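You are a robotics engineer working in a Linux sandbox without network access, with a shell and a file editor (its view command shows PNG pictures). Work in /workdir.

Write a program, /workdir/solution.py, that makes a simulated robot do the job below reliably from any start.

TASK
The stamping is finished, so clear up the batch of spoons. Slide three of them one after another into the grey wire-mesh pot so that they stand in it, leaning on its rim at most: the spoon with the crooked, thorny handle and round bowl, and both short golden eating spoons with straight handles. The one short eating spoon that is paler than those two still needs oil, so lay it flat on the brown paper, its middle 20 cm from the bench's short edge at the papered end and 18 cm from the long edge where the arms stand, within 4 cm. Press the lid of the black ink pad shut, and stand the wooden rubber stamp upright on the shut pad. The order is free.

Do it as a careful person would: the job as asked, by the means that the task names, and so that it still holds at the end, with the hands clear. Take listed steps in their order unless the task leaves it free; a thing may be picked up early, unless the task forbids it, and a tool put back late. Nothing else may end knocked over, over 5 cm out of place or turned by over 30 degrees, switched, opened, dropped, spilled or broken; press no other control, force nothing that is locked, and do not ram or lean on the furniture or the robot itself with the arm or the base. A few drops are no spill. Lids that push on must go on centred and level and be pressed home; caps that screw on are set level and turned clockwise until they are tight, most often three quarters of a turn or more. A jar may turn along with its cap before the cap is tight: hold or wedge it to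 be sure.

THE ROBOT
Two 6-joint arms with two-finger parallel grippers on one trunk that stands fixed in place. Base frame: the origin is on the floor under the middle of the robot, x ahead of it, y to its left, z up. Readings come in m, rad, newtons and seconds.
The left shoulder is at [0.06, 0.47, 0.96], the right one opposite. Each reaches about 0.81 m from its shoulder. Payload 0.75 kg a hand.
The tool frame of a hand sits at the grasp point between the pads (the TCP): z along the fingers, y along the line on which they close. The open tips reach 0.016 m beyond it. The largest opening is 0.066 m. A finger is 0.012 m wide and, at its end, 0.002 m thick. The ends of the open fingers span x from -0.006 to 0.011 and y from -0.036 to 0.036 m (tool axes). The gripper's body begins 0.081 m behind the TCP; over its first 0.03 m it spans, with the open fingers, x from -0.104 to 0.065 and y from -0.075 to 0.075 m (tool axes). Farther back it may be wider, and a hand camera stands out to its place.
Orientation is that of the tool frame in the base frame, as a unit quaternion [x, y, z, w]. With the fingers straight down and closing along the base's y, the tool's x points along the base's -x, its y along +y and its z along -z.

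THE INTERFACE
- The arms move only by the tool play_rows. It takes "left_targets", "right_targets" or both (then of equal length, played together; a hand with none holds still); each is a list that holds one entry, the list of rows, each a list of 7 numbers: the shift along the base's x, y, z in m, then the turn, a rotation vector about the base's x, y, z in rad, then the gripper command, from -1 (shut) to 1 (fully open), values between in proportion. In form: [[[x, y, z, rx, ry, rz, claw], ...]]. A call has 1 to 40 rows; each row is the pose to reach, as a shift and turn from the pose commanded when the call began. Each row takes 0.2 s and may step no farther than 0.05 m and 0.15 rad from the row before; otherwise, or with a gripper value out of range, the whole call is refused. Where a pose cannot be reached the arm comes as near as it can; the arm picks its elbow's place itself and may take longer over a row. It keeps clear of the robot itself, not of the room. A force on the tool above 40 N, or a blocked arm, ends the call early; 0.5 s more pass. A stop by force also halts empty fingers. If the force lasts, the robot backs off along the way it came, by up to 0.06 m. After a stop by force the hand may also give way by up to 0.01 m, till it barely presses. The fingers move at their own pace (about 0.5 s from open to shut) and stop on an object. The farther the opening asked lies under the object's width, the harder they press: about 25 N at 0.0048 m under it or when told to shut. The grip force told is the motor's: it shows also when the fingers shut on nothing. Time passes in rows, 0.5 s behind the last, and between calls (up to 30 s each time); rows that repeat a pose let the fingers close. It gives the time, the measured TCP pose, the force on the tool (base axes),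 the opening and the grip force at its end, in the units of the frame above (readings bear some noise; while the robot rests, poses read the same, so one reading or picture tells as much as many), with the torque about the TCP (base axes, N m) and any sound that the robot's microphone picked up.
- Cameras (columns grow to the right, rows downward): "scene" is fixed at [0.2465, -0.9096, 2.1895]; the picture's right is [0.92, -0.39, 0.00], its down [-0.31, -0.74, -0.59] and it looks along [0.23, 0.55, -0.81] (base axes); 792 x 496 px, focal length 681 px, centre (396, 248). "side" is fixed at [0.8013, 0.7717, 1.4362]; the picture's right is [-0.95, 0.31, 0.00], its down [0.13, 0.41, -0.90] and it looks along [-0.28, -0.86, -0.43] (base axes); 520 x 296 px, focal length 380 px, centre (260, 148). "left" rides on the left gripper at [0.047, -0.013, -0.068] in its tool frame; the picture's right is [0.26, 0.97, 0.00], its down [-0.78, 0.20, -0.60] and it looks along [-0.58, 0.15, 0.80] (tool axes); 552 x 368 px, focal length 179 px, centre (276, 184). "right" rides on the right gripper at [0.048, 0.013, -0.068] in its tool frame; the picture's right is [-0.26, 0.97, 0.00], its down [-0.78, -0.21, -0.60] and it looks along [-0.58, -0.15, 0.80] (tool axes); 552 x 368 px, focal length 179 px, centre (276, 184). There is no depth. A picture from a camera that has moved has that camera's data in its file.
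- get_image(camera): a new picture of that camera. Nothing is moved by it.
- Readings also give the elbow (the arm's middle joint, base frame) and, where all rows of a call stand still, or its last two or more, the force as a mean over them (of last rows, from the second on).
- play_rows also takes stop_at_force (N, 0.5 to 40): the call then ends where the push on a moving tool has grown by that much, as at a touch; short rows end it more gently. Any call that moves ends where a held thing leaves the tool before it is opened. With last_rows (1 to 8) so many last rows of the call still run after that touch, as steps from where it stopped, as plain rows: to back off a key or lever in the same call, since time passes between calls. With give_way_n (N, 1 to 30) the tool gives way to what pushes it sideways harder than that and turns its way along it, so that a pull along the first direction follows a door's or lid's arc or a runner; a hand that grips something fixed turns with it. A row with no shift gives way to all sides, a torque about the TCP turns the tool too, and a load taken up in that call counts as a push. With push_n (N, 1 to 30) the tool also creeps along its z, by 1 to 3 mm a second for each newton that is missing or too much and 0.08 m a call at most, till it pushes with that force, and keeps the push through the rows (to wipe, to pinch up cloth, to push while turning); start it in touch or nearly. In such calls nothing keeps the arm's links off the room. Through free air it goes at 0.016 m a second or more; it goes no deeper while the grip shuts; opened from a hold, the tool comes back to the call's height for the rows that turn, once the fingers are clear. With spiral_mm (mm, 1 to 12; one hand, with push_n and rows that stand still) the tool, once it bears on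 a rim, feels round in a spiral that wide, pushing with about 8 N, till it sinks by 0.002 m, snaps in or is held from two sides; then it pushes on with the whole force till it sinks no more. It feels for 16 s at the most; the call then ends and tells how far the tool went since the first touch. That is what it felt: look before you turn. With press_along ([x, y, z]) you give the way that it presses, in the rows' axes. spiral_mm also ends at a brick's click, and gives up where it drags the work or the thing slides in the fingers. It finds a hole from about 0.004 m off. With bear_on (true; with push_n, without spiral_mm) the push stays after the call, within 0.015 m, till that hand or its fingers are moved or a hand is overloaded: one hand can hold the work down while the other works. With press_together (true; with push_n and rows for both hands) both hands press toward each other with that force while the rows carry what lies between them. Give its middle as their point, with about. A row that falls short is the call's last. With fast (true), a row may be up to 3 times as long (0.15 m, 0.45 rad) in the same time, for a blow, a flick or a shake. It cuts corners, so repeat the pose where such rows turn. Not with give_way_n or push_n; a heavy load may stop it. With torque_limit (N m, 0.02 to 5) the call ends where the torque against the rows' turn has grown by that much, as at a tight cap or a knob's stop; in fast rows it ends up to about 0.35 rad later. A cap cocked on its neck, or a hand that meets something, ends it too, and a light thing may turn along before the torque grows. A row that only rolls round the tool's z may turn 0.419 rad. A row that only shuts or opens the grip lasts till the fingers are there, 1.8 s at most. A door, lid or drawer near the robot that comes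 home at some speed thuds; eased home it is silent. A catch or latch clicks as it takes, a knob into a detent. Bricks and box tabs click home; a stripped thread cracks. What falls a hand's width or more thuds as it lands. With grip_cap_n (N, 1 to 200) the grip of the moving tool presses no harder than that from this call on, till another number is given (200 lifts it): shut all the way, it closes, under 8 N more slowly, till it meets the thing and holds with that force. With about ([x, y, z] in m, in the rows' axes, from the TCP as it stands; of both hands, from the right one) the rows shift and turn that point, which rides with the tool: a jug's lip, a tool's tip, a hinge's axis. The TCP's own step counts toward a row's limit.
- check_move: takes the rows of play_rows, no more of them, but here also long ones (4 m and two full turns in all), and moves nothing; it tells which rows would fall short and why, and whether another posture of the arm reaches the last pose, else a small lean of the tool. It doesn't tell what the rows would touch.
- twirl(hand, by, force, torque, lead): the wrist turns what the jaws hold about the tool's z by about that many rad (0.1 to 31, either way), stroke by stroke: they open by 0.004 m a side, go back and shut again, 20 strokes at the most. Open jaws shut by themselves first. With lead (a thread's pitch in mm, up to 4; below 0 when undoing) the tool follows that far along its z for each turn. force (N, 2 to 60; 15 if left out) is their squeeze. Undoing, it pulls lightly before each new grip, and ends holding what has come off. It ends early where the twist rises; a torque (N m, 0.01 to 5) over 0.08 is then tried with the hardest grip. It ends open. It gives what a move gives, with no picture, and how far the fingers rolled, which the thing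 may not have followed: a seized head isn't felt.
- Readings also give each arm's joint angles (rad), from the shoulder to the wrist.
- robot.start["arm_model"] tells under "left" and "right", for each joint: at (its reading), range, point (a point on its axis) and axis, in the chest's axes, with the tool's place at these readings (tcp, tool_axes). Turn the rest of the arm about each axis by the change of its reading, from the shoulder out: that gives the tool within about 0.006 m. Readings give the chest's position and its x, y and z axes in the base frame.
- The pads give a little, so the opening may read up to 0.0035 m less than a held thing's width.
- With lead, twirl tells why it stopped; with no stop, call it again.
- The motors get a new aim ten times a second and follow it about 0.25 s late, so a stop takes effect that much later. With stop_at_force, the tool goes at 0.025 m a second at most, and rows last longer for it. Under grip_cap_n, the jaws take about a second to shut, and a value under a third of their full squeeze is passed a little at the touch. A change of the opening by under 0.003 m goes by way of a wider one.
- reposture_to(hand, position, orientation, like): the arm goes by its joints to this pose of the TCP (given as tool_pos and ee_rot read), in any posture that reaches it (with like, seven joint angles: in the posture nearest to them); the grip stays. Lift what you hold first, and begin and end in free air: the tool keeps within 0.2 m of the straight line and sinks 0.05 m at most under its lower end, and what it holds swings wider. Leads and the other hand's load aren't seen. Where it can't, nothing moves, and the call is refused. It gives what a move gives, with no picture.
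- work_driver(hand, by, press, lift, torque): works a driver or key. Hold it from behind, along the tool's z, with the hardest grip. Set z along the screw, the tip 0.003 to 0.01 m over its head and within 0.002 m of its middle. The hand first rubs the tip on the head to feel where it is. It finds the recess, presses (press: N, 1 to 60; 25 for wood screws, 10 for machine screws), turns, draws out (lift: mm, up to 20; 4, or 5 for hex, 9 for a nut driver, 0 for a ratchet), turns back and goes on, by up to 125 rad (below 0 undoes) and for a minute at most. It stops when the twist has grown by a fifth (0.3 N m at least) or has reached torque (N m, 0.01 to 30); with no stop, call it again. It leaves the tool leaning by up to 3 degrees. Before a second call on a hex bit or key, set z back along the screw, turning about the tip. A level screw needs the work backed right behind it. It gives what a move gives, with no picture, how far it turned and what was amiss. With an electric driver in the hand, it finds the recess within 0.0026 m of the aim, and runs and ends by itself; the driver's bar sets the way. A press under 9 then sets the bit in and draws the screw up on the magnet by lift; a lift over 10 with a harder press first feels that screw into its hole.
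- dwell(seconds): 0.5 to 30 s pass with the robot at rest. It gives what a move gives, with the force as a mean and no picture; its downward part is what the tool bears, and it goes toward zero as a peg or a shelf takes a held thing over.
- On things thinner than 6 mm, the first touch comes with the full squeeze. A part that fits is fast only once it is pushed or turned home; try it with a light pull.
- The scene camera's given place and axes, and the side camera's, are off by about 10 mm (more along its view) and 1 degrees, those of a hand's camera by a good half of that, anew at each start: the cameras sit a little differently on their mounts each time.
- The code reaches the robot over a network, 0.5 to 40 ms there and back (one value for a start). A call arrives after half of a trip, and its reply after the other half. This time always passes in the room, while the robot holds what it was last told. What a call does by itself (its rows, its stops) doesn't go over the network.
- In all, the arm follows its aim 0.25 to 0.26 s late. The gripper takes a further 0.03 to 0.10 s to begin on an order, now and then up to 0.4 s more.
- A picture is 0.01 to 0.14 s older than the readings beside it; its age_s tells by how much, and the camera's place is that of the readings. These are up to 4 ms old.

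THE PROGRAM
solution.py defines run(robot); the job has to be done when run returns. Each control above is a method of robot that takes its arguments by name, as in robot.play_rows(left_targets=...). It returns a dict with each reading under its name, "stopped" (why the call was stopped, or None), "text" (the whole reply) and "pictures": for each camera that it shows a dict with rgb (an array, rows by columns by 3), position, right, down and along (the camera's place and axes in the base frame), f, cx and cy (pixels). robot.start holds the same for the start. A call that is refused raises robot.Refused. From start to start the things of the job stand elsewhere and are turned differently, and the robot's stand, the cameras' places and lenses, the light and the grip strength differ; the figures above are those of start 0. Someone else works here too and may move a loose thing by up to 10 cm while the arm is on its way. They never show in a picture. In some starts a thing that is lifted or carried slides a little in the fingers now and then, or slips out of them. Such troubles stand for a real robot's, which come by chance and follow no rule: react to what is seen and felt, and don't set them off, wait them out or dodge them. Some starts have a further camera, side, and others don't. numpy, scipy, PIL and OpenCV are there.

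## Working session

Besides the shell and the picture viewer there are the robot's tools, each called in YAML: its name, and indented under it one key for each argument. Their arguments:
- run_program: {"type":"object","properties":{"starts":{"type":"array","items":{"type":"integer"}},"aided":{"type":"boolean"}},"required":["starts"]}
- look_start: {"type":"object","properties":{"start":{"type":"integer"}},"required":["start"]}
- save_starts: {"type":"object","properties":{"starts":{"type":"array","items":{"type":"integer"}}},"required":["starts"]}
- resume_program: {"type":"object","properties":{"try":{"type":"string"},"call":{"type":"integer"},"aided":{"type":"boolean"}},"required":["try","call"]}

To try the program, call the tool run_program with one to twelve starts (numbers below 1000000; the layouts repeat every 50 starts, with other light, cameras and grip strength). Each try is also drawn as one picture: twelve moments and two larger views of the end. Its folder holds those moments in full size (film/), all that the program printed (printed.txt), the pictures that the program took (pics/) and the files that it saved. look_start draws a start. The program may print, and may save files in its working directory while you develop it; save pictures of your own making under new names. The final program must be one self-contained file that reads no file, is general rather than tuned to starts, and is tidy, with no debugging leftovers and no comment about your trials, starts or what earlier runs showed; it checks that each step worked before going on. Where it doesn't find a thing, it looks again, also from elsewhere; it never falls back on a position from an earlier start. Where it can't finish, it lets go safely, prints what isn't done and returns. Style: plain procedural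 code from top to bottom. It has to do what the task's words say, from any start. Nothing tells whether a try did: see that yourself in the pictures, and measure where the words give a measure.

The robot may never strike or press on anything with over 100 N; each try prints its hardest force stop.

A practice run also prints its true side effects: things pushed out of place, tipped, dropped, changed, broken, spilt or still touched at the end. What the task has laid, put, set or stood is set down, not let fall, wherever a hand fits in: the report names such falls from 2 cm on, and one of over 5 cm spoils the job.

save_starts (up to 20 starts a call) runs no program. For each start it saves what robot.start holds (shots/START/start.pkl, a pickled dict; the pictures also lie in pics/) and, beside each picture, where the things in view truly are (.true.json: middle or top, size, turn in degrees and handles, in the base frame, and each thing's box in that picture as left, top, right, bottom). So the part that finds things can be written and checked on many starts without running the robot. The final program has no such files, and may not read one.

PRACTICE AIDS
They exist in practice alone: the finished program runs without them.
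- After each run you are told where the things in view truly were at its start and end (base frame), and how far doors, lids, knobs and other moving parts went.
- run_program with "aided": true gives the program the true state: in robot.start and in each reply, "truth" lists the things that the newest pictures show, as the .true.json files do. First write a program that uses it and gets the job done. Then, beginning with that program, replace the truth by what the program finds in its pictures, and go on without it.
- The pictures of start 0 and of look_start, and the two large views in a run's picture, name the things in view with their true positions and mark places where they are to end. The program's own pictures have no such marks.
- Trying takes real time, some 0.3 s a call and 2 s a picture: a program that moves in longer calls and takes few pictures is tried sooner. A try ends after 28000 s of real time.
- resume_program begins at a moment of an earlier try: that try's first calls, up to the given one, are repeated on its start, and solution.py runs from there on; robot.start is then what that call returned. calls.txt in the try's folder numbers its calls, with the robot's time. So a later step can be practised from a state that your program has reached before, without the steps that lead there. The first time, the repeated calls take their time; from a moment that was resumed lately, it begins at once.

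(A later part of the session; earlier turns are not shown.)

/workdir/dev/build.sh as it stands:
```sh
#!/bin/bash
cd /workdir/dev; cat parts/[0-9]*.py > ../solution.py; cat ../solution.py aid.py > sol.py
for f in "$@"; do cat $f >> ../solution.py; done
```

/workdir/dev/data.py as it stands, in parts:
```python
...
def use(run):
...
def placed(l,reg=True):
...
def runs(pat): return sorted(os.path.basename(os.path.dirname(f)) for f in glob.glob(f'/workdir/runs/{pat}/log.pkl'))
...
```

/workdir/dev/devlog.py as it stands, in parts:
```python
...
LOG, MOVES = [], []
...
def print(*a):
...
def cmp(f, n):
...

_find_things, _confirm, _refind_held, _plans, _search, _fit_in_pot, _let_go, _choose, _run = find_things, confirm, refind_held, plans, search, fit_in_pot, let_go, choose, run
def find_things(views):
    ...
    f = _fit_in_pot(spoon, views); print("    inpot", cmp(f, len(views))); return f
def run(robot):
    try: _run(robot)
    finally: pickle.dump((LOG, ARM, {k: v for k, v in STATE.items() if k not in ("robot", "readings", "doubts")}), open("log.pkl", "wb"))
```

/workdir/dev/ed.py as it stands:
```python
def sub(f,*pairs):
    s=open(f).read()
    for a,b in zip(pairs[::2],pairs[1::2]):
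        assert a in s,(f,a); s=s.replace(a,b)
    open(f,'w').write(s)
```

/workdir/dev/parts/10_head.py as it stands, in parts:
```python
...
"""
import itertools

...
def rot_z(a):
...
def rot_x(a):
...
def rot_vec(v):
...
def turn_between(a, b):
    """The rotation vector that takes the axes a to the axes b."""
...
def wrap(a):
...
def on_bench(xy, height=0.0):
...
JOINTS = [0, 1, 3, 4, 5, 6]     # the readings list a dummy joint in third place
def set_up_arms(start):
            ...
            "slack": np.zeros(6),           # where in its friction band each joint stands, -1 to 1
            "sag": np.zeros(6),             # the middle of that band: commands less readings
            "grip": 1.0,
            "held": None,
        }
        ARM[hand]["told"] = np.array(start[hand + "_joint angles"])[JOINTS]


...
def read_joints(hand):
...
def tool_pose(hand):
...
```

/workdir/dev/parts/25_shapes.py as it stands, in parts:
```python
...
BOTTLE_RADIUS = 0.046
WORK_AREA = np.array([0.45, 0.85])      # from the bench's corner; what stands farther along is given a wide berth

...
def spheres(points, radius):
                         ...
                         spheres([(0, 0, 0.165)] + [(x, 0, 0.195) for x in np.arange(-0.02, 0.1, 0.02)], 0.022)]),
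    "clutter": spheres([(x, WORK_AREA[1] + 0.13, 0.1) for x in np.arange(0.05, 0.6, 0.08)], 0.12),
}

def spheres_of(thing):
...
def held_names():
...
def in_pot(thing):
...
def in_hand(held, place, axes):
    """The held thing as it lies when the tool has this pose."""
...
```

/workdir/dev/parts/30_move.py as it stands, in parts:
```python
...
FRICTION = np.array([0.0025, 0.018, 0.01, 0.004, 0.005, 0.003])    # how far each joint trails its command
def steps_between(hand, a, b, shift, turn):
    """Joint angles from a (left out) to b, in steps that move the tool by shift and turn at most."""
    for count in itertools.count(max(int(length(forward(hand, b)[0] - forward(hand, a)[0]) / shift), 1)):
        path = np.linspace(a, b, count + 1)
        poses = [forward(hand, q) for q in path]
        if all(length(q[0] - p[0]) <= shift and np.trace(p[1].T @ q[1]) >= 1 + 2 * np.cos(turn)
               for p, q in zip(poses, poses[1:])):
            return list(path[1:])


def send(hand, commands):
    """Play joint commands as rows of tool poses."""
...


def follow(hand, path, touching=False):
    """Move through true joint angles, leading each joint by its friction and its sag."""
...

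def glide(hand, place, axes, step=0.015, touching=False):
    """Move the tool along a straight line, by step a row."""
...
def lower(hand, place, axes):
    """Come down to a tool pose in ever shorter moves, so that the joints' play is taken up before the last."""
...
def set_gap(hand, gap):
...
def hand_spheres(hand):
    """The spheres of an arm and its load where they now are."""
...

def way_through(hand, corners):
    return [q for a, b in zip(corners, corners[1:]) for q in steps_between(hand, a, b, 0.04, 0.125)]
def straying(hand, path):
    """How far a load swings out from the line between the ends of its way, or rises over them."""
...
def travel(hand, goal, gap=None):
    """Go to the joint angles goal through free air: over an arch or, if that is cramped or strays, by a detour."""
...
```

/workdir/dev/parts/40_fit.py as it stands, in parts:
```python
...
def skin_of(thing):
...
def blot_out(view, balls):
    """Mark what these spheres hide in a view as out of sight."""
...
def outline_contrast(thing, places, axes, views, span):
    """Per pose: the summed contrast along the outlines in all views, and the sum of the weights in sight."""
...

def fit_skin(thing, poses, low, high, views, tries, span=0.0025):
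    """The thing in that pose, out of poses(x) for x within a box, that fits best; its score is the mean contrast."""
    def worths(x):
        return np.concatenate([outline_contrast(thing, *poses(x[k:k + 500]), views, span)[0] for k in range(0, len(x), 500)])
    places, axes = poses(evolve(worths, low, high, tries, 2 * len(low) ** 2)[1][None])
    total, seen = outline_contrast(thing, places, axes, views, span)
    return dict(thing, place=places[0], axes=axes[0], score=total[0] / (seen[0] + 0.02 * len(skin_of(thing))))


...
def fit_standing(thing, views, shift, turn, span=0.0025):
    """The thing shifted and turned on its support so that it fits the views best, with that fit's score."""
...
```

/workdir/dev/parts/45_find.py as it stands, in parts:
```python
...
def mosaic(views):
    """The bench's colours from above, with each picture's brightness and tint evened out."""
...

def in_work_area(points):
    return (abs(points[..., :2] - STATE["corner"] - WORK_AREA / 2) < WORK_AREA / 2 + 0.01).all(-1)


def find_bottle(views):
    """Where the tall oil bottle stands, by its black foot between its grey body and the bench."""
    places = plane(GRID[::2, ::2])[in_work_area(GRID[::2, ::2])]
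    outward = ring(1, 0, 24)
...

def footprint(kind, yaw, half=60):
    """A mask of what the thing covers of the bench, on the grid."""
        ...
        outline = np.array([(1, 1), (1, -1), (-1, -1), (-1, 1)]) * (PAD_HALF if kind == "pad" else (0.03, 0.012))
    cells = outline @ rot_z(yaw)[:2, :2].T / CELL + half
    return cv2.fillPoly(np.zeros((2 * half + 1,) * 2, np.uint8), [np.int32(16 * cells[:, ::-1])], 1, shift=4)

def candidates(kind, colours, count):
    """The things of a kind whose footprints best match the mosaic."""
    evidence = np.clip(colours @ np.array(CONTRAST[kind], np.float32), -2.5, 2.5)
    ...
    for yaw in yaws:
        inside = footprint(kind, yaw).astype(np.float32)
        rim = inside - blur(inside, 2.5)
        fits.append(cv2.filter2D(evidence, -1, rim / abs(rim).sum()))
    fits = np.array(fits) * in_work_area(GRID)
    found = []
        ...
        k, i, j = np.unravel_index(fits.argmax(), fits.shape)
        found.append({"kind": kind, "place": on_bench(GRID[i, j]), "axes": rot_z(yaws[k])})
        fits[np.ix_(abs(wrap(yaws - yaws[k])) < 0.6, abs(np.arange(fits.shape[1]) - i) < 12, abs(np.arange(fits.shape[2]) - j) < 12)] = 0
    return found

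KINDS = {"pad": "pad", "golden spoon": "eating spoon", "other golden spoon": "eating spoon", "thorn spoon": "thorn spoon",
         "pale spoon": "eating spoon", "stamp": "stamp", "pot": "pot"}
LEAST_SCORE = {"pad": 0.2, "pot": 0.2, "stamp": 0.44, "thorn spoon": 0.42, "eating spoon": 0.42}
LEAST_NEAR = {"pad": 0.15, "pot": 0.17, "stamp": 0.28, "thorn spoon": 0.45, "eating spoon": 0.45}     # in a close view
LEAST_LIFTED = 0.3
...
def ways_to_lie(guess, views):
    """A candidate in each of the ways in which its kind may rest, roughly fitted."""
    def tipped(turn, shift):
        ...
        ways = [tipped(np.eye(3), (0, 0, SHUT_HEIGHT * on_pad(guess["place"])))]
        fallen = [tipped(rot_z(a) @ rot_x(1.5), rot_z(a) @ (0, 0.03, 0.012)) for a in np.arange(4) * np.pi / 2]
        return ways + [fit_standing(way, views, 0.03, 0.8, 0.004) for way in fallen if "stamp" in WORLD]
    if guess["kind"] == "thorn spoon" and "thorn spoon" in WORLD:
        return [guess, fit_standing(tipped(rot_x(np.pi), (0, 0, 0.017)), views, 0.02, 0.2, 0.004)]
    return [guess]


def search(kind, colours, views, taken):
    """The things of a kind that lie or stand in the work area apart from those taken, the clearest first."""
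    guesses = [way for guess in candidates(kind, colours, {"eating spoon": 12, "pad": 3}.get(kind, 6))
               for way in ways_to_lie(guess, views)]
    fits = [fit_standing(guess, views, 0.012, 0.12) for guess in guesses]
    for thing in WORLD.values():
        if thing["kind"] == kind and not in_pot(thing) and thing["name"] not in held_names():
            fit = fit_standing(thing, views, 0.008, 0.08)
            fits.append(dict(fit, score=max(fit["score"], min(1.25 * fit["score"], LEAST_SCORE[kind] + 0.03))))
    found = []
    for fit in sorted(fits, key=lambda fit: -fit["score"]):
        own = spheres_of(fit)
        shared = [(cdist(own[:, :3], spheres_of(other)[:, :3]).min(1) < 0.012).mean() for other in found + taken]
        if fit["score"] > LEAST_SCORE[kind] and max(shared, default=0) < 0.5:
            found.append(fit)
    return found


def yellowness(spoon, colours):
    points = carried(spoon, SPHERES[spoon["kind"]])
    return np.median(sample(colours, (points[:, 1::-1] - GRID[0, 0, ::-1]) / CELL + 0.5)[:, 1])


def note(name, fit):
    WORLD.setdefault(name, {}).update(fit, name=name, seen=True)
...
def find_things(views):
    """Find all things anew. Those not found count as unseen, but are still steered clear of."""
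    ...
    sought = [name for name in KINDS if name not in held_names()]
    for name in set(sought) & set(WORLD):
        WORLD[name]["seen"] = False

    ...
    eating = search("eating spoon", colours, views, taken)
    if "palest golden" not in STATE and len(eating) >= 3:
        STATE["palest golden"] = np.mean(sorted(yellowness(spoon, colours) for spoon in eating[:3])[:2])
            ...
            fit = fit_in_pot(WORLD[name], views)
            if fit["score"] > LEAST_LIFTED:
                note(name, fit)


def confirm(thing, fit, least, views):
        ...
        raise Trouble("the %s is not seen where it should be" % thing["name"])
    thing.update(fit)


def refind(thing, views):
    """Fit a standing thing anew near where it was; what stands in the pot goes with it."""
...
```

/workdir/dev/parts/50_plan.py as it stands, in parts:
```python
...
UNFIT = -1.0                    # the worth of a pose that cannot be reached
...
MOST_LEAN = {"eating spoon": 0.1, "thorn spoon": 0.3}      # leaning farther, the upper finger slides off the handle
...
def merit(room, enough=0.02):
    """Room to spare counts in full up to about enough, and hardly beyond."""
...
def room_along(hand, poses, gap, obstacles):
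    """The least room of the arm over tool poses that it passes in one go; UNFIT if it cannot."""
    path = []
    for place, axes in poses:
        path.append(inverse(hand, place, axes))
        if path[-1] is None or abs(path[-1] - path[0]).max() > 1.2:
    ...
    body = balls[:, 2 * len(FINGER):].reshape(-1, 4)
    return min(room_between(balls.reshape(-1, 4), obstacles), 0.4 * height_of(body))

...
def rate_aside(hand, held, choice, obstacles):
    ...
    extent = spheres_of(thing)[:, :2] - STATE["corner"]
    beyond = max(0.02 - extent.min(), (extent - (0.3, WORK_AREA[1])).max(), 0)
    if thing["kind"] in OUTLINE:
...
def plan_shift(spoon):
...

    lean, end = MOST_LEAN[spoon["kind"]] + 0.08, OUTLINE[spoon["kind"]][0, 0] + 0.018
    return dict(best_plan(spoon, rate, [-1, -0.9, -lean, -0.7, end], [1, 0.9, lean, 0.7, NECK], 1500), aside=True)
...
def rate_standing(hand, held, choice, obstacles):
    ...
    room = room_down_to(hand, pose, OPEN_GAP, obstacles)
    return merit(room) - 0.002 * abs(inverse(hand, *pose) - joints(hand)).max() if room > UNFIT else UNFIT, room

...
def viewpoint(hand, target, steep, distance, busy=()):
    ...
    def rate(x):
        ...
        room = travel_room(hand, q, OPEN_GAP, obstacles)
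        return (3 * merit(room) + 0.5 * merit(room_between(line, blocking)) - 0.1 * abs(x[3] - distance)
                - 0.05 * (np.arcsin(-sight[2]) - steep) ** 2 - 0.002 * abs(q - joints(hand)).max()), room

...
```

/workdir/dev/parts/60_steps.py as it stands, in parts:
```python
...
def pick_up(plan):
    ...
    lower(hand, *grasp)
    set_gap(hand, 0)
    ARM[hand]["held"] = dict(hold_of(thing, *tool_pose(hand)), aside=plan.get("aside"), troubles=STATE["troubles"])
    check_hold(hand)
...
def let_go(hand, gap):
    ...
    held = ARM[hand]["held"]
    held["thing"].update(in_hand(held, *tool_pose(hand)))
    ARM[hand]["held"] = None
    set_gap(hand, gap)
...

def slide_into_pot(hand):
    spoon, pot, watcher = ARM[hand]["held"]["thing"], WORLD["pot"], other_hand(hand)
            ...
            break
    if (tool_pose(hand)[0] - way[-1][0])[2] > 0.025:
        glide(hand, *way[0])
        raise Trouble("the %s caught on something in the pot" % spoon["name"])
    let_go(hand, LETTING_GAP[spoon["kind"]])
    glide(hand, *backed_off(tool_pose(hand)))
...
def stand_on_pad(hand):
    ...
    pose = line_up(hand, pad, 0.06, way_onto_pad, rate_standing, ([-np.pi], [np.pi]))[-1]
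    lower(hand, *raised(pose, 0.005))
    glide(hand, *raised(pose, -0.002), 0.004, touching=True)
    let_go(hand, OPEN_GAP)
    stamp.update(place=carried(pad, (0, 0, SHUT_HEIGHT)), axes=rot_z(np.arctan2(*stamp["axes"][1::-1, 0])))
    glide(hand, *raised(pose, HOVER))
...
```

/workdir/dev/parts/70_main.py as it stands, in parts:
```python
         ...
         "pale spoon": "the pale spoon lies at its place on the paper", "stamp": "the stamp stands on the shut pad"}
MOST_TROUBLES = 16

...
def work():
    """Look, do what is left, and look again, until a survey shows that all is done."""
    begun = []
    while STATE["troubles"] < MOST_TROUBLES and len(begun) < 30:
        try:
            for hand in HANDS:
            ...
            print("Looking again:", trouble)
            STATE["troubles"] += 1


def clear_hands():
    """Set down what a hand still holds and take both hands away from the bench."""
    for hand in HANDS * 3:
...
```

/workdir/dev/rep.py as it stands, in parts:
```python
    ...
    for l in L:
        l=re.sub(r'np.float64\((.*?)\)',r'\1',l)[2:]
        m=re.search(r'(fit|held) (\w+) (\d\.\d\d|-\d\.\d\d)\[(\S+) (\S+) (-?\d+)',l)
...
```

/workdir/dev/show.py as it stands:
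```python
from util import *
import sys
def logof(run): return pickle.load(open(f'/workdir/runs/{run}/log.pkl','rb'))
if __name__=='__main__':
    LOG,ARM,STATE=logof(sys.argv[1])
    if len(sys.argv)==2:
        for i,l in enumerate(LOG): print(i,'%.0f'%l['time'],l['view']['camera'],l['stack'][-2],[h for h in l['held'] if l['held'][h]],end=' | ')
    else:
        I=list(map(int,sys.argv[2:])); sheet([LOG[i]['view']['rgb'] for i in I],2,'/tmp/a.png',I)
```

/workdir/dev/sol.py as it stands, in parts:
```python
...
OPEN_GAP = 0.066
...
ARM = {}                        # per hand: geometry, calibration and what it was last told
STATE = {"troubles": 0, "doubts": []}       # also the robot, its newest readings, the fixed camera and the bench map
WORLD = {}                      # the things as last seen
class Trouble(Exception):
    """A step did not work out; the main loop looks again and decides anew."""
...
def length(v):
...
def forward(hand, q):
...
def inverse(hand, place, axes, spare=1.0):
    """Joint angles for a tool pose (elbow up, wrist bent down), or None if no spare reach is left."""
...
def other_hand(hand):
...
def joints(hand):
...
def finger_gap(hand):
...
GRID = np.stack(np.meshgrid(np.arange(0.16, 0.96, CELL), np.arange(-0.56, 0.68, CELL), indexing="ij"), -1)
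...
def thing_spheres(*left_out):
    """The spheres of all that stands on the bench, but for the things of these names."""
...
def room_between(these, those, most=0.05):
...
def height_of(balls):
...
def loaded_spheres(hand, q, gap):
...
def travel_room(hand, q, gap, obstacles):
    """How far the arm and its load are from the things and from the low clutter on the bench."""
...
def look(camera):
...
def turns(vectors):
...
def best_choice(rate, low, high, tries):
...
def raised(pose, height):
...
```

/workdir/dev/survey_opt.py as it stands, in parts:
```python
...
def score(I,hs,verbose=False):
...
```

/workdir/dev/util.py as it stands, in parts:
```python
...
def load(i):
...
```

```bash
cd /workdir/dev; cat > /tmp/e.py <<'E'
from ed import sub
sub('parts/30_move.py','''    for count in itertools.count(max(int(length(forward(hand, b)[0] - forward(hand, a)[0]) / shift), 1)):
        path = np.linspace(a, b, count + 1)
        poses = [forward(hand, q) for q in path]
        if all(length(q[0] - p[0]) <= shift and np.trace(p[1].T @ q[1]) >= 1 + 2 * np.cos(turn)
               for p, q in zip(poses, poses[1:])):
            return list(path[1:])
''','''    path = np.array([a, b])
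    while True:
        places, axes = (np.array(column) for column in zip(*(forward(hand, q) for q in path)))
        angles = np.arccos(np.clip(((axes[1:] * axes[:-1]).sum((1, 2)) - 1) / 2, -1, 1))
        excess = max(length(np.diff(places, axis=0)).max() / shift, angles.max() / turn)
        if excess <= 1:
            return list(path[1:])
        path = np.linspace(a, b, int((len(path) - 1) * excess) + 2)
''')
E
python3 - < /tmp/e.py; ./build.sh devlog.py; cat > t_travel.py <<'E'
from data import *
import time,sys
for run in runs(sys.argv[1]):
    LOG=use(run); out=[]; done=0
    for i,l in enumerate(LOG[:-2]):
        if l['stack'][-2]=='approach' and LOG[i+1]['stack'][-2] in('line_up','lay_down') and done<7:
            n=LOG[i+1]; h=l['view']['camera']; held=n['held'][h]
            if not held: continue
            done+=1
            S.WORLD.clear(); S.WORLD.update(n['world']); S.ARM[h]['held']=held; S.ARM[S.other_hand(h)]['held']=None
            for k in S.HANDS: S.ARM[k]['offset']=np.zeros(6)
            q0=S.inverse(h,*S.raised(S.forward(h,l['joints'][h]+l['offsets'][h]),-.025),0); q1=n['joints'][h]+n['offsets'][h]
            S.STATE['readings']={h+'_joint angles':np.insert(q0,2,0),S.other_hand(h)+'_joint angles':np.insert(S.REST,2,0),'left_finger_gap':.02,'right_finger_gap':.02}
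            P=[]; S.follow=lambda hand,path: P.extend(path); t=time.time(); S.STATE['troubles']=0
            try: S.travel(h,q1)
            except S.Trouble as e: out.append('!'); continue
            o=S.thing_spheres()
            out.append('%s n%d r%.0f s%.0f(%.0f) %.0fs'%(held['thing']['name'][:2],len(P),1000*min(S.travel_room(h,q,.02,o) for q in P),1000*S.straying(h,[q0]+P),1000*S.straying(h,list(np.linspace(q0,q1,20))),time.time()-t))
    print(run,' | '.join(out),flush=True)
E
export OMP_NUM_THREADS=1 OPENBLAS_NUM_THREADS=1; python3 t_travel.py '014*' > /tmp/o1 & python3 t_travel.py '015_start[1247]*'; wait; cat /tmp/o1
```

```text
015_start18 ot n8 r6 s2(2) 0s | ot n33 r10 s24(25) 1s | go n21 r5 s78(65) 0s | th n35 r8 s23(17) 1s | pa n24 r6 s5(5) 0s | st n16 r10 s7(7) 0s
015_start28 ot n18 r7 s11(10) 0s | ot n22 r12 s35(30) 0s | ! | th n41 r9 s35(11) 52s | pa n24 r3 s6(5) 0s | st n10 r7 s10(10) 0s
015_start40 ot n14 r11 s51(3) 0s | ot n19 r10 s52(30) 0s | go n35 r3 s37(36) 1s | th n18 r6 s30(30) 0s | pa n27 r9 s8(8) 0s | st n10 r10 s19(19) 0s
015_start46 go n19 r7 s9(14) 0s | ot n27 r3 s29(33) 0s | th n11 r4 s4(4) 0s | th n36 r11 s39(14) 1s | st n13 r6 s16(16) 0s | st n10 r11 s23(22) 0s | st n29 r10 s16(16) 0s
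015_start48 
015_start7 ot n12 r9 s2(2) 0s | ot n19 r14 s37(21) 0s | go n21 r5 s10(14) 0s | ! | st n10 r6 s9(9) 0s
014_start1 ot n18 r10 s15(20) 0s | go n18 r7 s18(22) 0s | th n37 r11 s16(23) 1s | pa n23 r8 s6(6) 0s | st n13 r7 s24(24) 0s
014_start12 go n18 r6 s8(12) 0s | ot n19 r6 s23(25) 0s | th n34 r4 s20(25) 0s | pa n20 r10 s52(8) 0s | st n12 r7 s27(26) 0s
014_start4 ot n33 r13 s9(5) 1s | go n23 r7 s30(75) 38s | th n36 r11 s9(12) 47s | pa n21 r9 s48(4) 0s | st n18 r7 s11(10) 0s
014_start8 ot n34 r11 s20(18) 1s | go n21 r6 s40(43) 0s | th n37 r9 s29(22) 35s | pa n15 r5 s2(2) 0s | st n10 r8 s10(10) 0s
```

```bash
cd /workdir/dev; cat > /tmp/e.py <<'E'
from ed import sub
s=open('parts/30_move.py').read()
s=s[:s.index('def way_through(')]+'''def way_through(hand, corners, turn):
    return corners[:1] + [q for a, b in zip(corners, corners[1:]) for q in steps_between(hand, a, b, 0.04, turn)]


def rate_way(hand, corners, gap, obstacles):
    """What a way lacks in room and height, and how far a load strays from the direct line, where it might fall."""
    balls = np.array([loaded_spheres(hand, q, gap) for q in way_through(hand, corners, 0.3)])
    rooms, heights = np.array([(room_between(pose, obstacles), height_of(pose)) for pose in balls]).T
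    tips = balls[:, 0, :3]
    from_ends = length(tips[:, None] - tips[[0, -1]])
    wanted = np.minimum((rooms[[0, -1]] + 0.15 * from_ends).min(1), 0.03)
    lacking = max((wanted - rooms).max(), 0.4 * (min(*heights[[0, -1]], 0.09) - heights.min()))
    aside = cdist(tips[:, :2], np.linspace(*tips[[0, -1], :2], 20)).min(1).max()
    straying = aside + tips[:, 2].max() - tips[[0, -1], 2].max() if ARM[hand]["held"] else 0
    return -lacking - 0.1 * max(straying - 0.05, 0), rooms.min() - min(*rooms[[0, -1]], 0.004)


def travel(hand, goal, gap=None):
    """Go to the joint angles goal through free air: over an arch or, if that does not suit, by a detour."""
    if goal is None:
        raise Trouble("the %s arm cannot reach its goal" % hand)
    start = joints(hand)
    obstacles = np.vstack([thing_spheres(), hand_spheres(other_hand(hand))])

    def rate(x):
        return rate_way(hand, [start, x[:6], x[6:], goal], max(finger_gap(hand), gap or 0), obstacles)

    options = []
    for rise, share in itertools.product(np.arange(0, 0.61, 0.1), (0.35, 0.0)):
        corners = (start + np.outer((share, 1 - share), goal - start) - (0, rise, 0, 0, 0, 0)).ravel()
        options.append((*rate(corners), corners))
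        if options[-1][0] > -0.002:
            break
    if max(worth for worth, _, _ in options) < -0.008:
        low, high = np.minimum(start, goal), np.maximum(start, goal)
        low = np.clip((-3, -0.9, 0.5, -2.6, 0.35, -2.9), low - (0.3, 0.7, 0.4, 0.2, 0.5, 0.2), low)
        high = np.clip((3, 1.0, 2.2, 2.6, 2.0, 2.9), high, high + 0.3)
        options.append(best_choice(rate, np.tile(low, 2), np.tile(high, 2), 360))
    _, spare, corners = max(options, key=lambda option: option[0])
    if spare < -0.005:
        raise Trouble("no free way was found for the %s arm" % hand)
    if gap is not None:
        ARM[hand]["grip"] = 2 * gap / OPEN_GAP - 1
    path = way_through(hand, [start, corners[:6], corners[6:], goal], 0.125)
    follow(hand, [start + share * (path[1] - start) for share in (0.1, 0.45)] + path[1:] + [goal] * 2)


'''
open('parts/30_move.py','w').write(s)
sub('t_travel.py',"1000*min(S.travel_room(h,q,.02,o) for q in P),1000*S.straying(h,[q0]+P),1000*S.straying(h,list(np.linspace(q0,q1,20)))","1000*min(S.room_between(S.loaded_spheres(h,q,.02),o) for q in P),1000*S.rate_way(h,[q0]+P,.02,o)[0],1000*S.rate_way(h,[q0,q1],.02,o)[0]")
E
python3 - < /tmp/e.py; ./build.sh devlog.py; export OMP_NUM_THREADS=1 OPENBLAS_NUM_THREADS=1; python3 t_travel.py '014*' > /tmp/o1 & python3 t_travel.py '015_start[1247]*'; wait; cat /tmp/o1
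```

```text
015_start18 ot n7 r24 s-0(-0) 0s | ot n36 r31 s-4(-35) 0s | go n23 r24 s-5(-38) 13s | th n44 r20 s-9(-52) 16s | pa n24 r35 s-0(-0) 0s | st n16 r25 s-1(-0) 0s
015_start28 ot n22 r35 s-5(-22) 0s | ot n22 r32 s-3(-35) 0s | go n21 r23 s-4(-35) 0s | th n46 r18 s-0(-41) 14s | pa n24 r34 s-0(-0) 0s | st n10 r31 s-0(-3) 0s
015_start40 ot n17 r29 s-2(-8) 0s | ot n19 r28 s-2(-34) 0s | go n34 r17 s-13(-14) 0s | th n19 r22 s-4(-29) 0s | pa n28 r32 s-0(-12) 0s | st n10 r24 s-0(-0) 0s
015_start46 go n19 r29 s-1(-26) 0s | ot n27 r26 s-6(-35) 0s | th n17 r32 s-3(-25) 14s | th n36 r16 s-7(-40) 0s | st n13 r25 s-1(-5) 0s | st n10 r27 s-0(-0) 0s | st n29 r26 s-1(-2) 0s
015_start48 
015_start7 ot n12 r36 s-0(-0) 0s | ot n19 r26 s-4(-36) 0s | go n24 r25 s-7(-45) 0s | pa n41 r24 s-2(-8) 0s | st n12 r31 s-0(-2) 0s
014_start1 ot n18 r29 s-1(-31) 0s | go n21 r30 s-2(-31) 0s | th n38 r21 s-1(-43) 0s | pa n24 r32 s-0(-0) 0s | st n13 r29 s-1(-8) 0s
014_start12 go n21 r27 s-5(-29) 0s | ot n22 r28 s-2(-20) 0s | th n37 r17 s-6(-42) 0s | pa n42 r22 s-0(-9) 10s | st n12 r27 s-2(-1) 0s
014_start4 ot n33 r33 s-2(-22) 0s | go n29 r27 s-0(-38) 15s | th n38 r23 s-0(-42) 15s | pa n23 r33 s-0(-11) 11s | st n18 r26 s-1(-3) 0s
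014_start8 ot n37 r28 s-2(-37) 0s | go n24 r27 s-4(-28) 0s | th n38 r26 s-1(-41) 16s | pa n15 r50 s-0(-0) 0s | st n10 r26 s-0(-3) 0s
```

```bash
cd /workdir/dev; cat > /tmp/e.py <<'E'
from ed import sub
# ---- Cartesian sag
s=open('parts/30_move.py').read()
a=s.index('def send('); b=s.index('def glide(')
s=s[:a]+'''def poses_between(a, b, shift, turn):
    """Tool poses along the straight line from a (left out) to b, in steps of shift and turn at most."""
    whole = turn_between(a[1], b[1])
    count = int(max(length(b[0] - a[0]) / shift, length(whole) / turn)) + 1
    return [(a[0] + share * (b[0] - a[0]), rot_vec(share * whole) @ a[1]) for share in np.arange(1, count + 1) / count]


def command_for(hand, reading):
    """The tool pose to ask for so that the joints, for all their friction and sag, come to these readings."""
    arm = ARM[hand]
    place, axes = forward(hand, reading + arm["slack"] * FRICTION)
    return place + arm["sag"][:3], rot_vec(arm["sag"][3:]) @ axes


def send(hand, commands):
    """Play tool poses as rows."""
    arm = ARM[hand]
    commands = [pose for a, b in zip([arm["told"]] + commands, commands) for pose in poses_between(a, b, 0.049, 0.135)]
    while commands:
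        place, axes = arm["told"]
        rows = []
        while commands and len(rows) < 40 and (not rows or length(rows[-1][3:6]) < 1.3):
            goal, goal_axes = arm["told"] = commands.pop(0)
            rows.append([float(v) for v in (*(goal - place), *turn_between(axes, goal_axes), arm["grip"])])
        reply = STATE["readings"] = STATE["robot"].play_rows(**{hand + "_targets": [rows]})
        if reply["stopped"]:
            arm["slack"] = np.zeros(6)
            arm["told"] = command_for(hand, read_joints(hand))
            raise Trouble("the %s arm was stopped: %s" % (hand, reply["stopped"]))


def follow(hand, path, touching=False):
    """Move through true joint angles; in free air, learn from where the move ends how far the arm now sags."""
    arm = ARM[hand]
    commands = []
    for before, q in zip([joints(hand)] + path, path):
        arm["slack"] = np.clip(arm["slack"] + (q - before) / 0.002, -1, 1)
        commands.append(command_for(hand, q - arm["offset"]))
    send(hand, commands)
    if not touching:
        place, axes = forward(hand, read_joints(hand) + arm["slack"] * FRICTION)
        arm["sag"] = np.r_[arm["told"][0] - place, turn_between(axes, arm["told"][1])]


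def line_path(hand, start, goal, step):
    """Joint angles along the straight line between two tool poses, or None if it leaves the reach."""
    path = [inverse(hand, *pose, 0.0) for pose in poses_between(start, goal, step, 4 * step)]
    return None if any(q is None for q in path) else path


'''+s[b:]
open('parts/30_move.py','w').write(s)
sub('parts/10_head.py','''            "sag": np.zeros(6),             # the middle of that band: commands less readings
''','''            "sag": np.zeros(6),             # shift and turn from the tool's pose as read to its command
''','''ARM[hand]["told"] = np.array(start[hand + "_joint angles"])[JOINTS]''','''ARM[hand]["told"] = forward(hand, read_joints(hand))''')
# ---- planning
sub('parts/50_plan.py','''path.append(inverse(hand, place, axes))''','''path.append(inverse(hand, place, axes, 0.3 if ARM[hand]["held"] else 1.0))''',
'''"""The least room of the arm over tool poses that it passes in one go; UNFIT if it cannot."""''','''"""The least room and spare reach of the arm over tool poses that it passes in one go; UNFIT if it cannot."""''',
'''obstacles), 0.4 * height_of(body))''','''obstacles), 0.4 * height_of(body), 0.06 * (np.min(path, 0)[2] - 0.38))''',
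'''MOST_LEAN[spoon["kind"]] + 0.08,''','''1.2 * MOST_LEAN[spoon["kind"]],''',
'''        return (3 * merit(room) + 0.5 * merit(room_between(line, blocking)) - 0.1 * abs(x[3] - distance)
''','''        stretch = max(q[1] - 0.6, 0) + max(0.7 - q[2], 0)
        return (3 * merit(room) + 0.5 * merit(room_between(line, blocking)) - 0.1 * abs(x[3] - distance) - 0.1 * stretch
''',
'''merit(room) - 0.002 * abs(inverse(hand, *pose) - joints(hand)).max() if''','''merit(room) - 0.002 * abs(inverse(hand, *pose, 0.0) - joints(hand)).max() if''')
# ---- fitting
sub('parts/40_fit.py','''def fit_skin(thing, poses, low, high, views, tries, span=0.0025):
    """The thing in that pose, out of poses(x) for x within a box, that fits best; its score is the mean contrast."""
''','''def score_of(thing, views, span=0.0025):
    """The mean contrast along the thing's outlines."""
    total, seen = outline_contrast(thing, thing["place"][None], thing["axes"][None], views, span)
    return total[0] / (seen[0] + 0.02 * len(skin_of(thing)))


def fit_skin(thing, poses, low, high, views, tries, span=0.0025):
    """The thing in that pose, out of poses(x) for x within a box, that fits best, with its score."""
''','''    total, seen = outline_contrast(thing, places, axes, views, span)
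    return dict(thing, place=places[0], axes=axes[0], score=total[0] / (seen[0] + 0.02 * len(skin_of(thing))))
''','''    fit = dict(thing, place=places[0], axes=axes[0])
    return dict(fit, score=score_of(fit, views, span))
''')
sub('parts/25_shapes.py','''WORK_AREA = np.array([0.45, 0.85])      # from the bench's corner; what stands farther along is given a wide berth''',
'''WORK_AREA = np.array([0.37, 0.8])       # from the bench's corner; what stands beyond is given a wide berth''',
'''    "clutter": spheres([(x, WORK_AREA[1] + 0.13, 0.1) for x in np.arange(0.05, 0.6, 0.08)], 0.12),
''','''    "clutter": np.vstack([spheres([(x, WORK_AREA[1] + 0.18, 0.1) for x in np.arange(0.05, 0.6, 0.08)], 0.12),
                          spheres([(WORK_AREA[0] + 0.04, y, 0.035) for y in np.arange(0.42, 0.9, 0.04)], 0.045)]),
''')
sub('parts/50_plan.py','''(extent - (0.3, WORK_AREA[1])).max()''','''(extent + 0.07 - WORK_AREA).max()''')
# ---- finding
sub('parts/45_find.py','''def in_work_area(points):
    return (abs(points[..., :2] - STATE["corner"] - WORK_AREA / 2) < WORK_AREA / 2 + 0.01).all(-1)
''','''def in_work_area(points, beyond):
    offsets = points[..., :2] - STATE["corner"]
    return ((offsets > -0.01) & (offsets < WORK_AREA + beyond)).all(-1)
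''','in_work_area(GRID[::2, ::2])','in_work_area(GRID[::2, ::2], 0.06)',
'def footprint(kind, yaw, half=60):','def footprint(kind, axes, half=60):','outline @ rot_z(yaw)[:2, :2].T','outline @ axes[:2, :2].T',
'''def candidates(kind, colours, count):
    """The things of a kind whose footprints best match the mosaic."""''','''def candidates(kind, colours, count, roll=0.0):
    """The things of a kind whose footprints best match the mosaic; after a trouble, also farther out."""''',
'footprint(kind, yaw).astype','footprint(kind, rot_z(yaw) @ rot_x(roll)).astype',
'in_work_area(GRID)','in_work_area(GRID, 0.12 * (STATE["troubles"] > 0))',
'''"place": on_bench(GRID[i, j]), "axes": rot_z(yaws[k])})
        fits[np.ix_(abs(wrap(yaws - yaws[k])) < 0.6, abs(np.arange(fits.shape[1]) - i) < 12, abs(np.arange(fits.shape[2]) - j) < 12)] = 0
''','''"place": on_bench(GRID[i, j], 0.017 * (roll > 0)), "axes": rot_z(yaws[k]) @ rot_x(roll)})
        fits[abs(wrap(yaws - yaws[k])) < 0.6, max(i - 11, 0):i + 12, max(j - 11, 0):j + 12] = 0
''',
'''        fallen = [tipped(rot_z(a) @ rot_x(1.5), rot_z(a) @ (0, 0.03, 0.012)) for a in np.arange(4) * np.pi / 2]
        return ways + [fit_standing(way, views, 0.03, 0.8, 0.004) for way in fallen if "stamp" in WORLD]
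    if guess["kind"] == "thorn spoon" and "thorn spoon" in WORLD:
        return [guess, fit_standing(tipped(rot_x(np.pi), (0, 0, 0.017)), views, 0.02, 0.2, 0.004)]
''','''        fallen = [tipped(rot_z(a) @ turn, rot_z(a) @ (0, 0.03, height)) for a in np.arange(4) * np.pi / 2
                  for turn, height in ((rot_x(1.5), 0.012), (rot_x(1.87) @ rot_z(np.pi / 2), 0.034))]
        return ways + [fit_standing(way, views, 0.03, 0.8, 0.004) for way in fallen if "stamp" in WORLD]
''')
s=open('parts/45_find.py').read()
a=s.index('def search('); b=s.index('def yellowness(')
s=s[:a]+'''def search(kind, colours, views, taken):
    """The things of a kind that lie or stand in the work area apart from those taken, the clearest first."""
    known = [thing for thing in WORLD.values() if thing["kind"] == kind]
    guesses = candidates(kind, colours, {"eating spoon": 14, "pad": 3, "stamp": 4}.get(kind, 8))
    if kind == "thorn spoon" and known:
        guesses += candidates(kind, colours, 8, np.pi)
    fits = [fit_standing(way, views, 0.012, 0.12) for guess in guesses for way in ways_to_lie(guess, views)]
    if known and "backdrop" in STATE:
        fits = [fit for fit in fits if score_of(fit, STATE["backdrop"]) < 0.6 * fit["score"]]
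    for thing in known:
        if not in_pot(thing) and thing["name"] not in held_names():
            fit = fit_standing(thing, views, 0.008, 0.08)
            fits.append(dict(fit, score=max(fit["score"], min(1.25 * fit["score"], LEAST_SCORE[kind] + 0.03))))
    found = []
    for fit in sorted(fits, key=lambda fit: -fit["score"]):
        own = spheres_of(fit)[:, :3]
        own = own[own[:, 2] < own[:, 2].min() + 0.012]
        shared = [(cdist(own, spheres_of(other)[:, :3]).min(1) < 0.012).mean() for other in found + taken]
        if fit["score"] > LEAST_SCORE[kind] and max(shared, default=0) < 0.4:
            found.append(fit)
    return found


'''+s[b:]
open('parts/45_find.py','w').write(s)
sub('parts/45_find.py','''    for name in set(sought) & set(WORLD):
''','''    potted = [name for name in sought if seen(name) and in_pot(WORLD[name])]
    for name in set(sought) & set(WORLD):
''','''            if fit["score"] > LEAST_LIFTED:
                note(name, fit)

''','''            if fit["score"] > LEAST_LIFTED or name in potted:
                note(name, fit if fit["score"] > LEAST_LIFTED else {})
    if "backdrop" not in STATE and seen(*KINDS):
        STATE["backdrop"] = [blot_out(view, thing_spheres("bottle", "clutter") + (0, 0, 0, 0.015)) for view in views]

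''','''    thing.update(fit)


def refind(thing, views):''','''    note(thing["name"], fit)


def stays_put(thing, views):
    fit = fit_standing(thing, views, 0.025, 0.3)
    return fit["score"] > LEAST_NEAR[thing["kind"]] and length(fit["place"] - thing["place"]) < 0.018


def refind(thing, views):''')
# ---- steps
sub('parts/60_steps.py','''    held["thing"].update(in_hand(held, *tool_pose(hand)))
''','''    held["thing"].update(in_hand(held, *tool_pose(hand)), seen=False)
''','''    if (tool_pose(hand)[0] - way[-1][0])[2] > 0.025:
        glide(hand, *way[0])
        raise Trouble("the %s caught on something in the pot" % spoon["name"])
''','''    if (tool_pose(hand)[0] - way[-1][0])[2] > 0.025 or not stays_put(pot, side_views(hand)):
        glide(hand, *way[0])
        raise Trouble("the %s did not go down into the pot" % spoon["name"])
''','''    lower(hand, *raised(pose, 0.005))
''','''    lower(hand, *raised(pose, 0.005))
    if not stays_put(pad, side_views(hand)):
        raise Trouble("the pad is no longer under the stamp")
''','''def slide_into_pot(hand):''','''def side_views(hand):
    """What the other hand and the fixed camera see, but for this hand and its load."""
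    return [blot_out(look(camera), hand_spheres(hand)) for camera in (other_hand(hand), "scene")]


def slide_into_pot(hand):''',
'''        set_gap(hand, 0)
        if finger_gap(hand) < 0.003:''','''        with contextlib.suppress(Trouble):      # a loss may be reported only now
            set_gap(hand, 0)
        if finger_gap(hand) < 0.003:''')
sub('parts/10_head.py','import itertools','import contextlib\nimport itertools')
sub('parts/70_main.py','''    begun = []
    while STATE["troubles"] < MOST_TROUBLES and len(begun) < 30:
''','''    begun, progress = [], []
    while STATE["troubles"] < MOST_TROUBLES and len(begun) < 30 and progress.count(len(begun)) < MOST_IN_A_ROW:
''','''            STATE["troubles"] += 1


def clear''','''            STATE["troubles"] += 1
            progress.append(len(begun))


def clear''','MOST_TROUBLES = 16','MOST_TROUBLES, MOST_IN_A_ROW = 20, 6')
sub('devlog.py','def run(robot):','''_follow, _stays_put = follow, stays_put
def follow(hand, path, touching=False):
    _follow(hand, path, touching)
    if path:
        miss = tool_pose(hand)[0] - forward(hand, path[-1])[0]
        MOVES.append((STATE["readings"]["time_s"], hand, miss, ARM[hand]["sag"], [f.name for f in traceback.extract_stack()][-4:-1], finger_gap(hand), STATE["readings"].get("truth")))
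        if length(miss) > 0.02: print("  miss", np.round(1000 * miss), MOVES[-1][4])
def stays_put(thing, views):
    print("  fit", cmp(fit_standing(thing, views, 0.025, 0.3), len(views)), "stays")
    return _stays_put(thing, views)
MOST_TROUBLES, MOST_IN_A_ROW = 8, 3
def run(robot):''','''("robot", "readings", "doubts")}), open("log.pkl", "wb"))''','''("robot", "readings", "doubts", "backdrop")}), open("log.pkl", "wb")); pickle.dump(MOVES, open("moves.pkl", "wb"))''')
E
python3 - < /tmp/e.py; ./build.sh devlog.py; cat > t_later.py <<'E'
"""re-run find_things over all surveys of a run: t_later.py RUN [max surveys]"""
from data import *
import sys,time,copy
src=open('devlog.py').read(); exec(src[src.index('TRUE ='):src.index('_find_things,')],S.__dict__)
for run in runs(sys.argv[1]):
    LOG=use(run); ends=[i for i,l in enumerate(LOG) if l['stack'][-2]=='work' and l['view']['camera']=='scene'][:int(sys.argv[2])]
    for k in ('mosaic','corner','palest golden','backdrop'): S.STATE.pop(k,0)
    S.WORLD.clear()
    for n,e in enumerate(ends):
        I=[i for i in range(e-8,e+1) if LOG[i]['stack'][-2]=='work']; V=[placed(LOG[i]) for i in I[-1:]+I[:-1]]
        S.WORLD.update({k:v for k,v in copy.deepcopy(LOG[e]['world']).items() if k in S.KINDS})
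        for h in S.HANDS: S.ARM[h]['held']=LOG[e]['held'][h]
        S.STATE['troubles']=min(n,1); S.LOG=LOG[:e+1]; t=time.time(); S.find_things(V)
        print(run,n,*[S.cmp(t,9)+('' if t['seen'] else 'UNSEEN') for k,t in S.WORLD.items() if k in S.TRUE],'%.0fs'%(time.time()-t),flush=True)
E
export OMP_NUM_THREADS=1 OPENBLAS_NUM_THREADS=1; (python3 t_later.py 015_start48 1;  python3 t_later.py 015_start40 4) > /tmp/o1 2>&1 & python3 t_later.py 015_start7 4; wait; cat /tmp/o1
```

```text
015_start7 0 pad 0.57[-3 2 0] pot 0.39[1 3 0] stam 0.64[-1 2 0] gold 0.81[4 3 0] othe 0.73[0 5 0] thor 0.61[2 6 0] pale 0.74[6 3 0] 49s
015_start7 1 pad 0.47[-4 1 0] pot 0.35[0 4 0] stam 0.62[-1 2 0] gold 0.60[2 4 3 t76/76] othe 0.65[0 2 0 t53/55] thor 0.69[4 -170 -2 t0/179]UNSEEN pale 0.73[5 3 0] 103s
015_start7 2 pad 0.47[-4 2 0] pot 0.37[1 3 0] stam 0.65[-1 3 0] gold 0.67[2 4 2 t76/76] othe 0.64[1 1 1 t54/55] thor 0.42[2 7 -3 t180/179] pale 0.75[4 3 0] 104s
015_start7 3 pad 0.48[-4 2 0] pot 0.38[1 3 0] stam 0.64[-1 3 0] gold 0.65[2 4 1 t76/76] othe 0.65[1 1 1 t54/55] thor 0.45[132 473 -2 t0/179] pale 0.71[3 3 0] 88s
015_start48 0 pad 0.51[3 -4 0] pot 0.40[2 -4 0] stam 0.62[2 -3 0] gold 0.77[2 -6 0] othe 0.70[3 -5 0] thor 0.57[1 -4 0] pale 0.71[2 -7 0] 50s
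015_start40 0 pad 0.54[-1 5 0] pot 0.46[2 5 0] stam 0.69[0 3 0] gold 0.76[5 5 0] othe 0.67[3 6 0] thor 0.62[4 4 0] pale 0.76[8 5 0] 50s
015_start40 1 pad 0.47[-2 5 0] pot 0.44[2 5 0] stam 0.76[0 4 0] gold 0.77[5 5 0] othe 0.57[3 6 -0 t54/55] thor 0.58[5 3 0] pale 0.77[8 5 0] 93s
015_start40 2 pad 0.47[-2 5 0] pot 0.43[2 4 0] stam 0.65[-0 2 0] gold 0.57[2 4 -0 t65/64] othe 0.54[2 7 0 t121/56] thor 0.58[4 4 0] pale 0.76[8 4 0] 100s
015_start40 3 pad 0.38[-2 5 0] pot 0.43[2 5 0] stam 0.61[-1 4 0] gold 0.31[15 -5 23 t108/66] othe 0.41[11 8 18 t62/56] thor 0.57[2 5 3 t66/67] pale 0.65[4 5 0] 81s
```

```bash
cd /workdir/dev; cat > /tmp/e.py <<'E'
from data import *
import copy,cv2
LOG=use('015_start7'); ends=[i for i,l in enumerate(LOG) if l['stack'][-2]=='work' and l['view']['camera']=='scene'][:4]
VV=[[placed(LOG[i]) for i in [e]+[i for i in range(e-8,e) if LOG[i]['stack'][-2]=='work']] for e in ends]
S.STATE['troubles']=1; S.STATE.pop('mosaic'); S.STATE['mosaic']=S.mosaic(VV[0])
g={'kind':'thorn spoon','place':np.array([.633,.061,.897]),'axes':S.rot_z(np.radians(123))@S.rot_x(np.pi)}
for V in VV[1:]:
    f=S.fit_standing(g,V,.015,.25); m=S.mosaic(V)
    c=S.candidates('thorn spoon',m,8,np.pi)
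    print('true %.2f back %.2f'%(f['score'],S.score_of(f,VV[0])),[round(S.score_of(f,[v]),2) for v in V],[k for k,x in enumerate(c) if S.length(x['place']-f['place'])<.03])
    def poses(x): return f['place']+x[:,:3], S.turns(x[:,3:]@f['axes'].T)@f['axes']
    b=np.array([.008,.008,.012,.4,.12,.08]); f6=S.fit_skin(f,poses,-b,b,V,400); print('   6dof %.2f'%f6['score'],np.round(f6['place']-f['place'],3),np.round(S.turn_between(f['axes'],f6['axes'])@f['axes'],2))
    for x in c+S.candidates('thorn spoon',m,8):
        x=S.fit_standing(x,V,.012,.12)
        if x['score']>.35: print('   cand %.2f back %.2f %.2f'%(x['score'],S.score_of(x,VV[0]),S.fit_standing(x,VV[0],.004,.02)['score']),np.round(x['place'][:2]-S.STATE['corner'],2))
show=lambda m: np.uint8(np.clip(128+60*(m@np.array([2,5,0.])),0,255))[60:360,100:600]
cv2.imwrite('/tmp/a.png',np.vstack([np.hstack([show(S.STATE['mosaic']),show(m)]),np.hstack([show(m-S.STATE['mosaic'])]*2)]))
E
python3 - < /tmp/e.py | sed 's/np.float64//g'
```

```text
true 0.43 back 0.01 [(0.21), (0.43), (0.45), (0.43), (0.34), (0.42), (0.43), (0.23), (0.27)] []
   6dof 0.56 [-0.003 -0.002  0.005] [-0.05 -0.05  0.04]
   cand 0.36 back 0.33 0.34 [0.42 0.84]
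true 0.42 back 0.01 [(0.21), (0.4), (0.42), (0.4), (0.34), (0.37), (0.46), (0.28), (0.0)] [3]
   6dof 0.55 [-0.003 -0.002  0.005] [-0.04 -0.05  0.05]
   cand 0.42 back 0.01 0.02 [0.29 0.37]
   cand 0.35 back 0.24 0.26 [0.44 0.84]
   cand 0.45 back 0.30 0.32 [0.42 0.84]
true 0.43 back 0.01 [(0.21), (0.44), (0.47), (0.38), (0.36), (0.41), (0.43), (0.27), (0.25)] [4]
   6dof 0.55 [-0.004 -0.001  0.005] [-0.03 -0.05  0.05]
   cand 0.43 back 0.01 0.02 [0.29 0.37]
   cand 0.36 back 0.33 0.35 [0.45 0.85]
   cand 0.40 back 0.27 0.30 [0.42 0.84]
```

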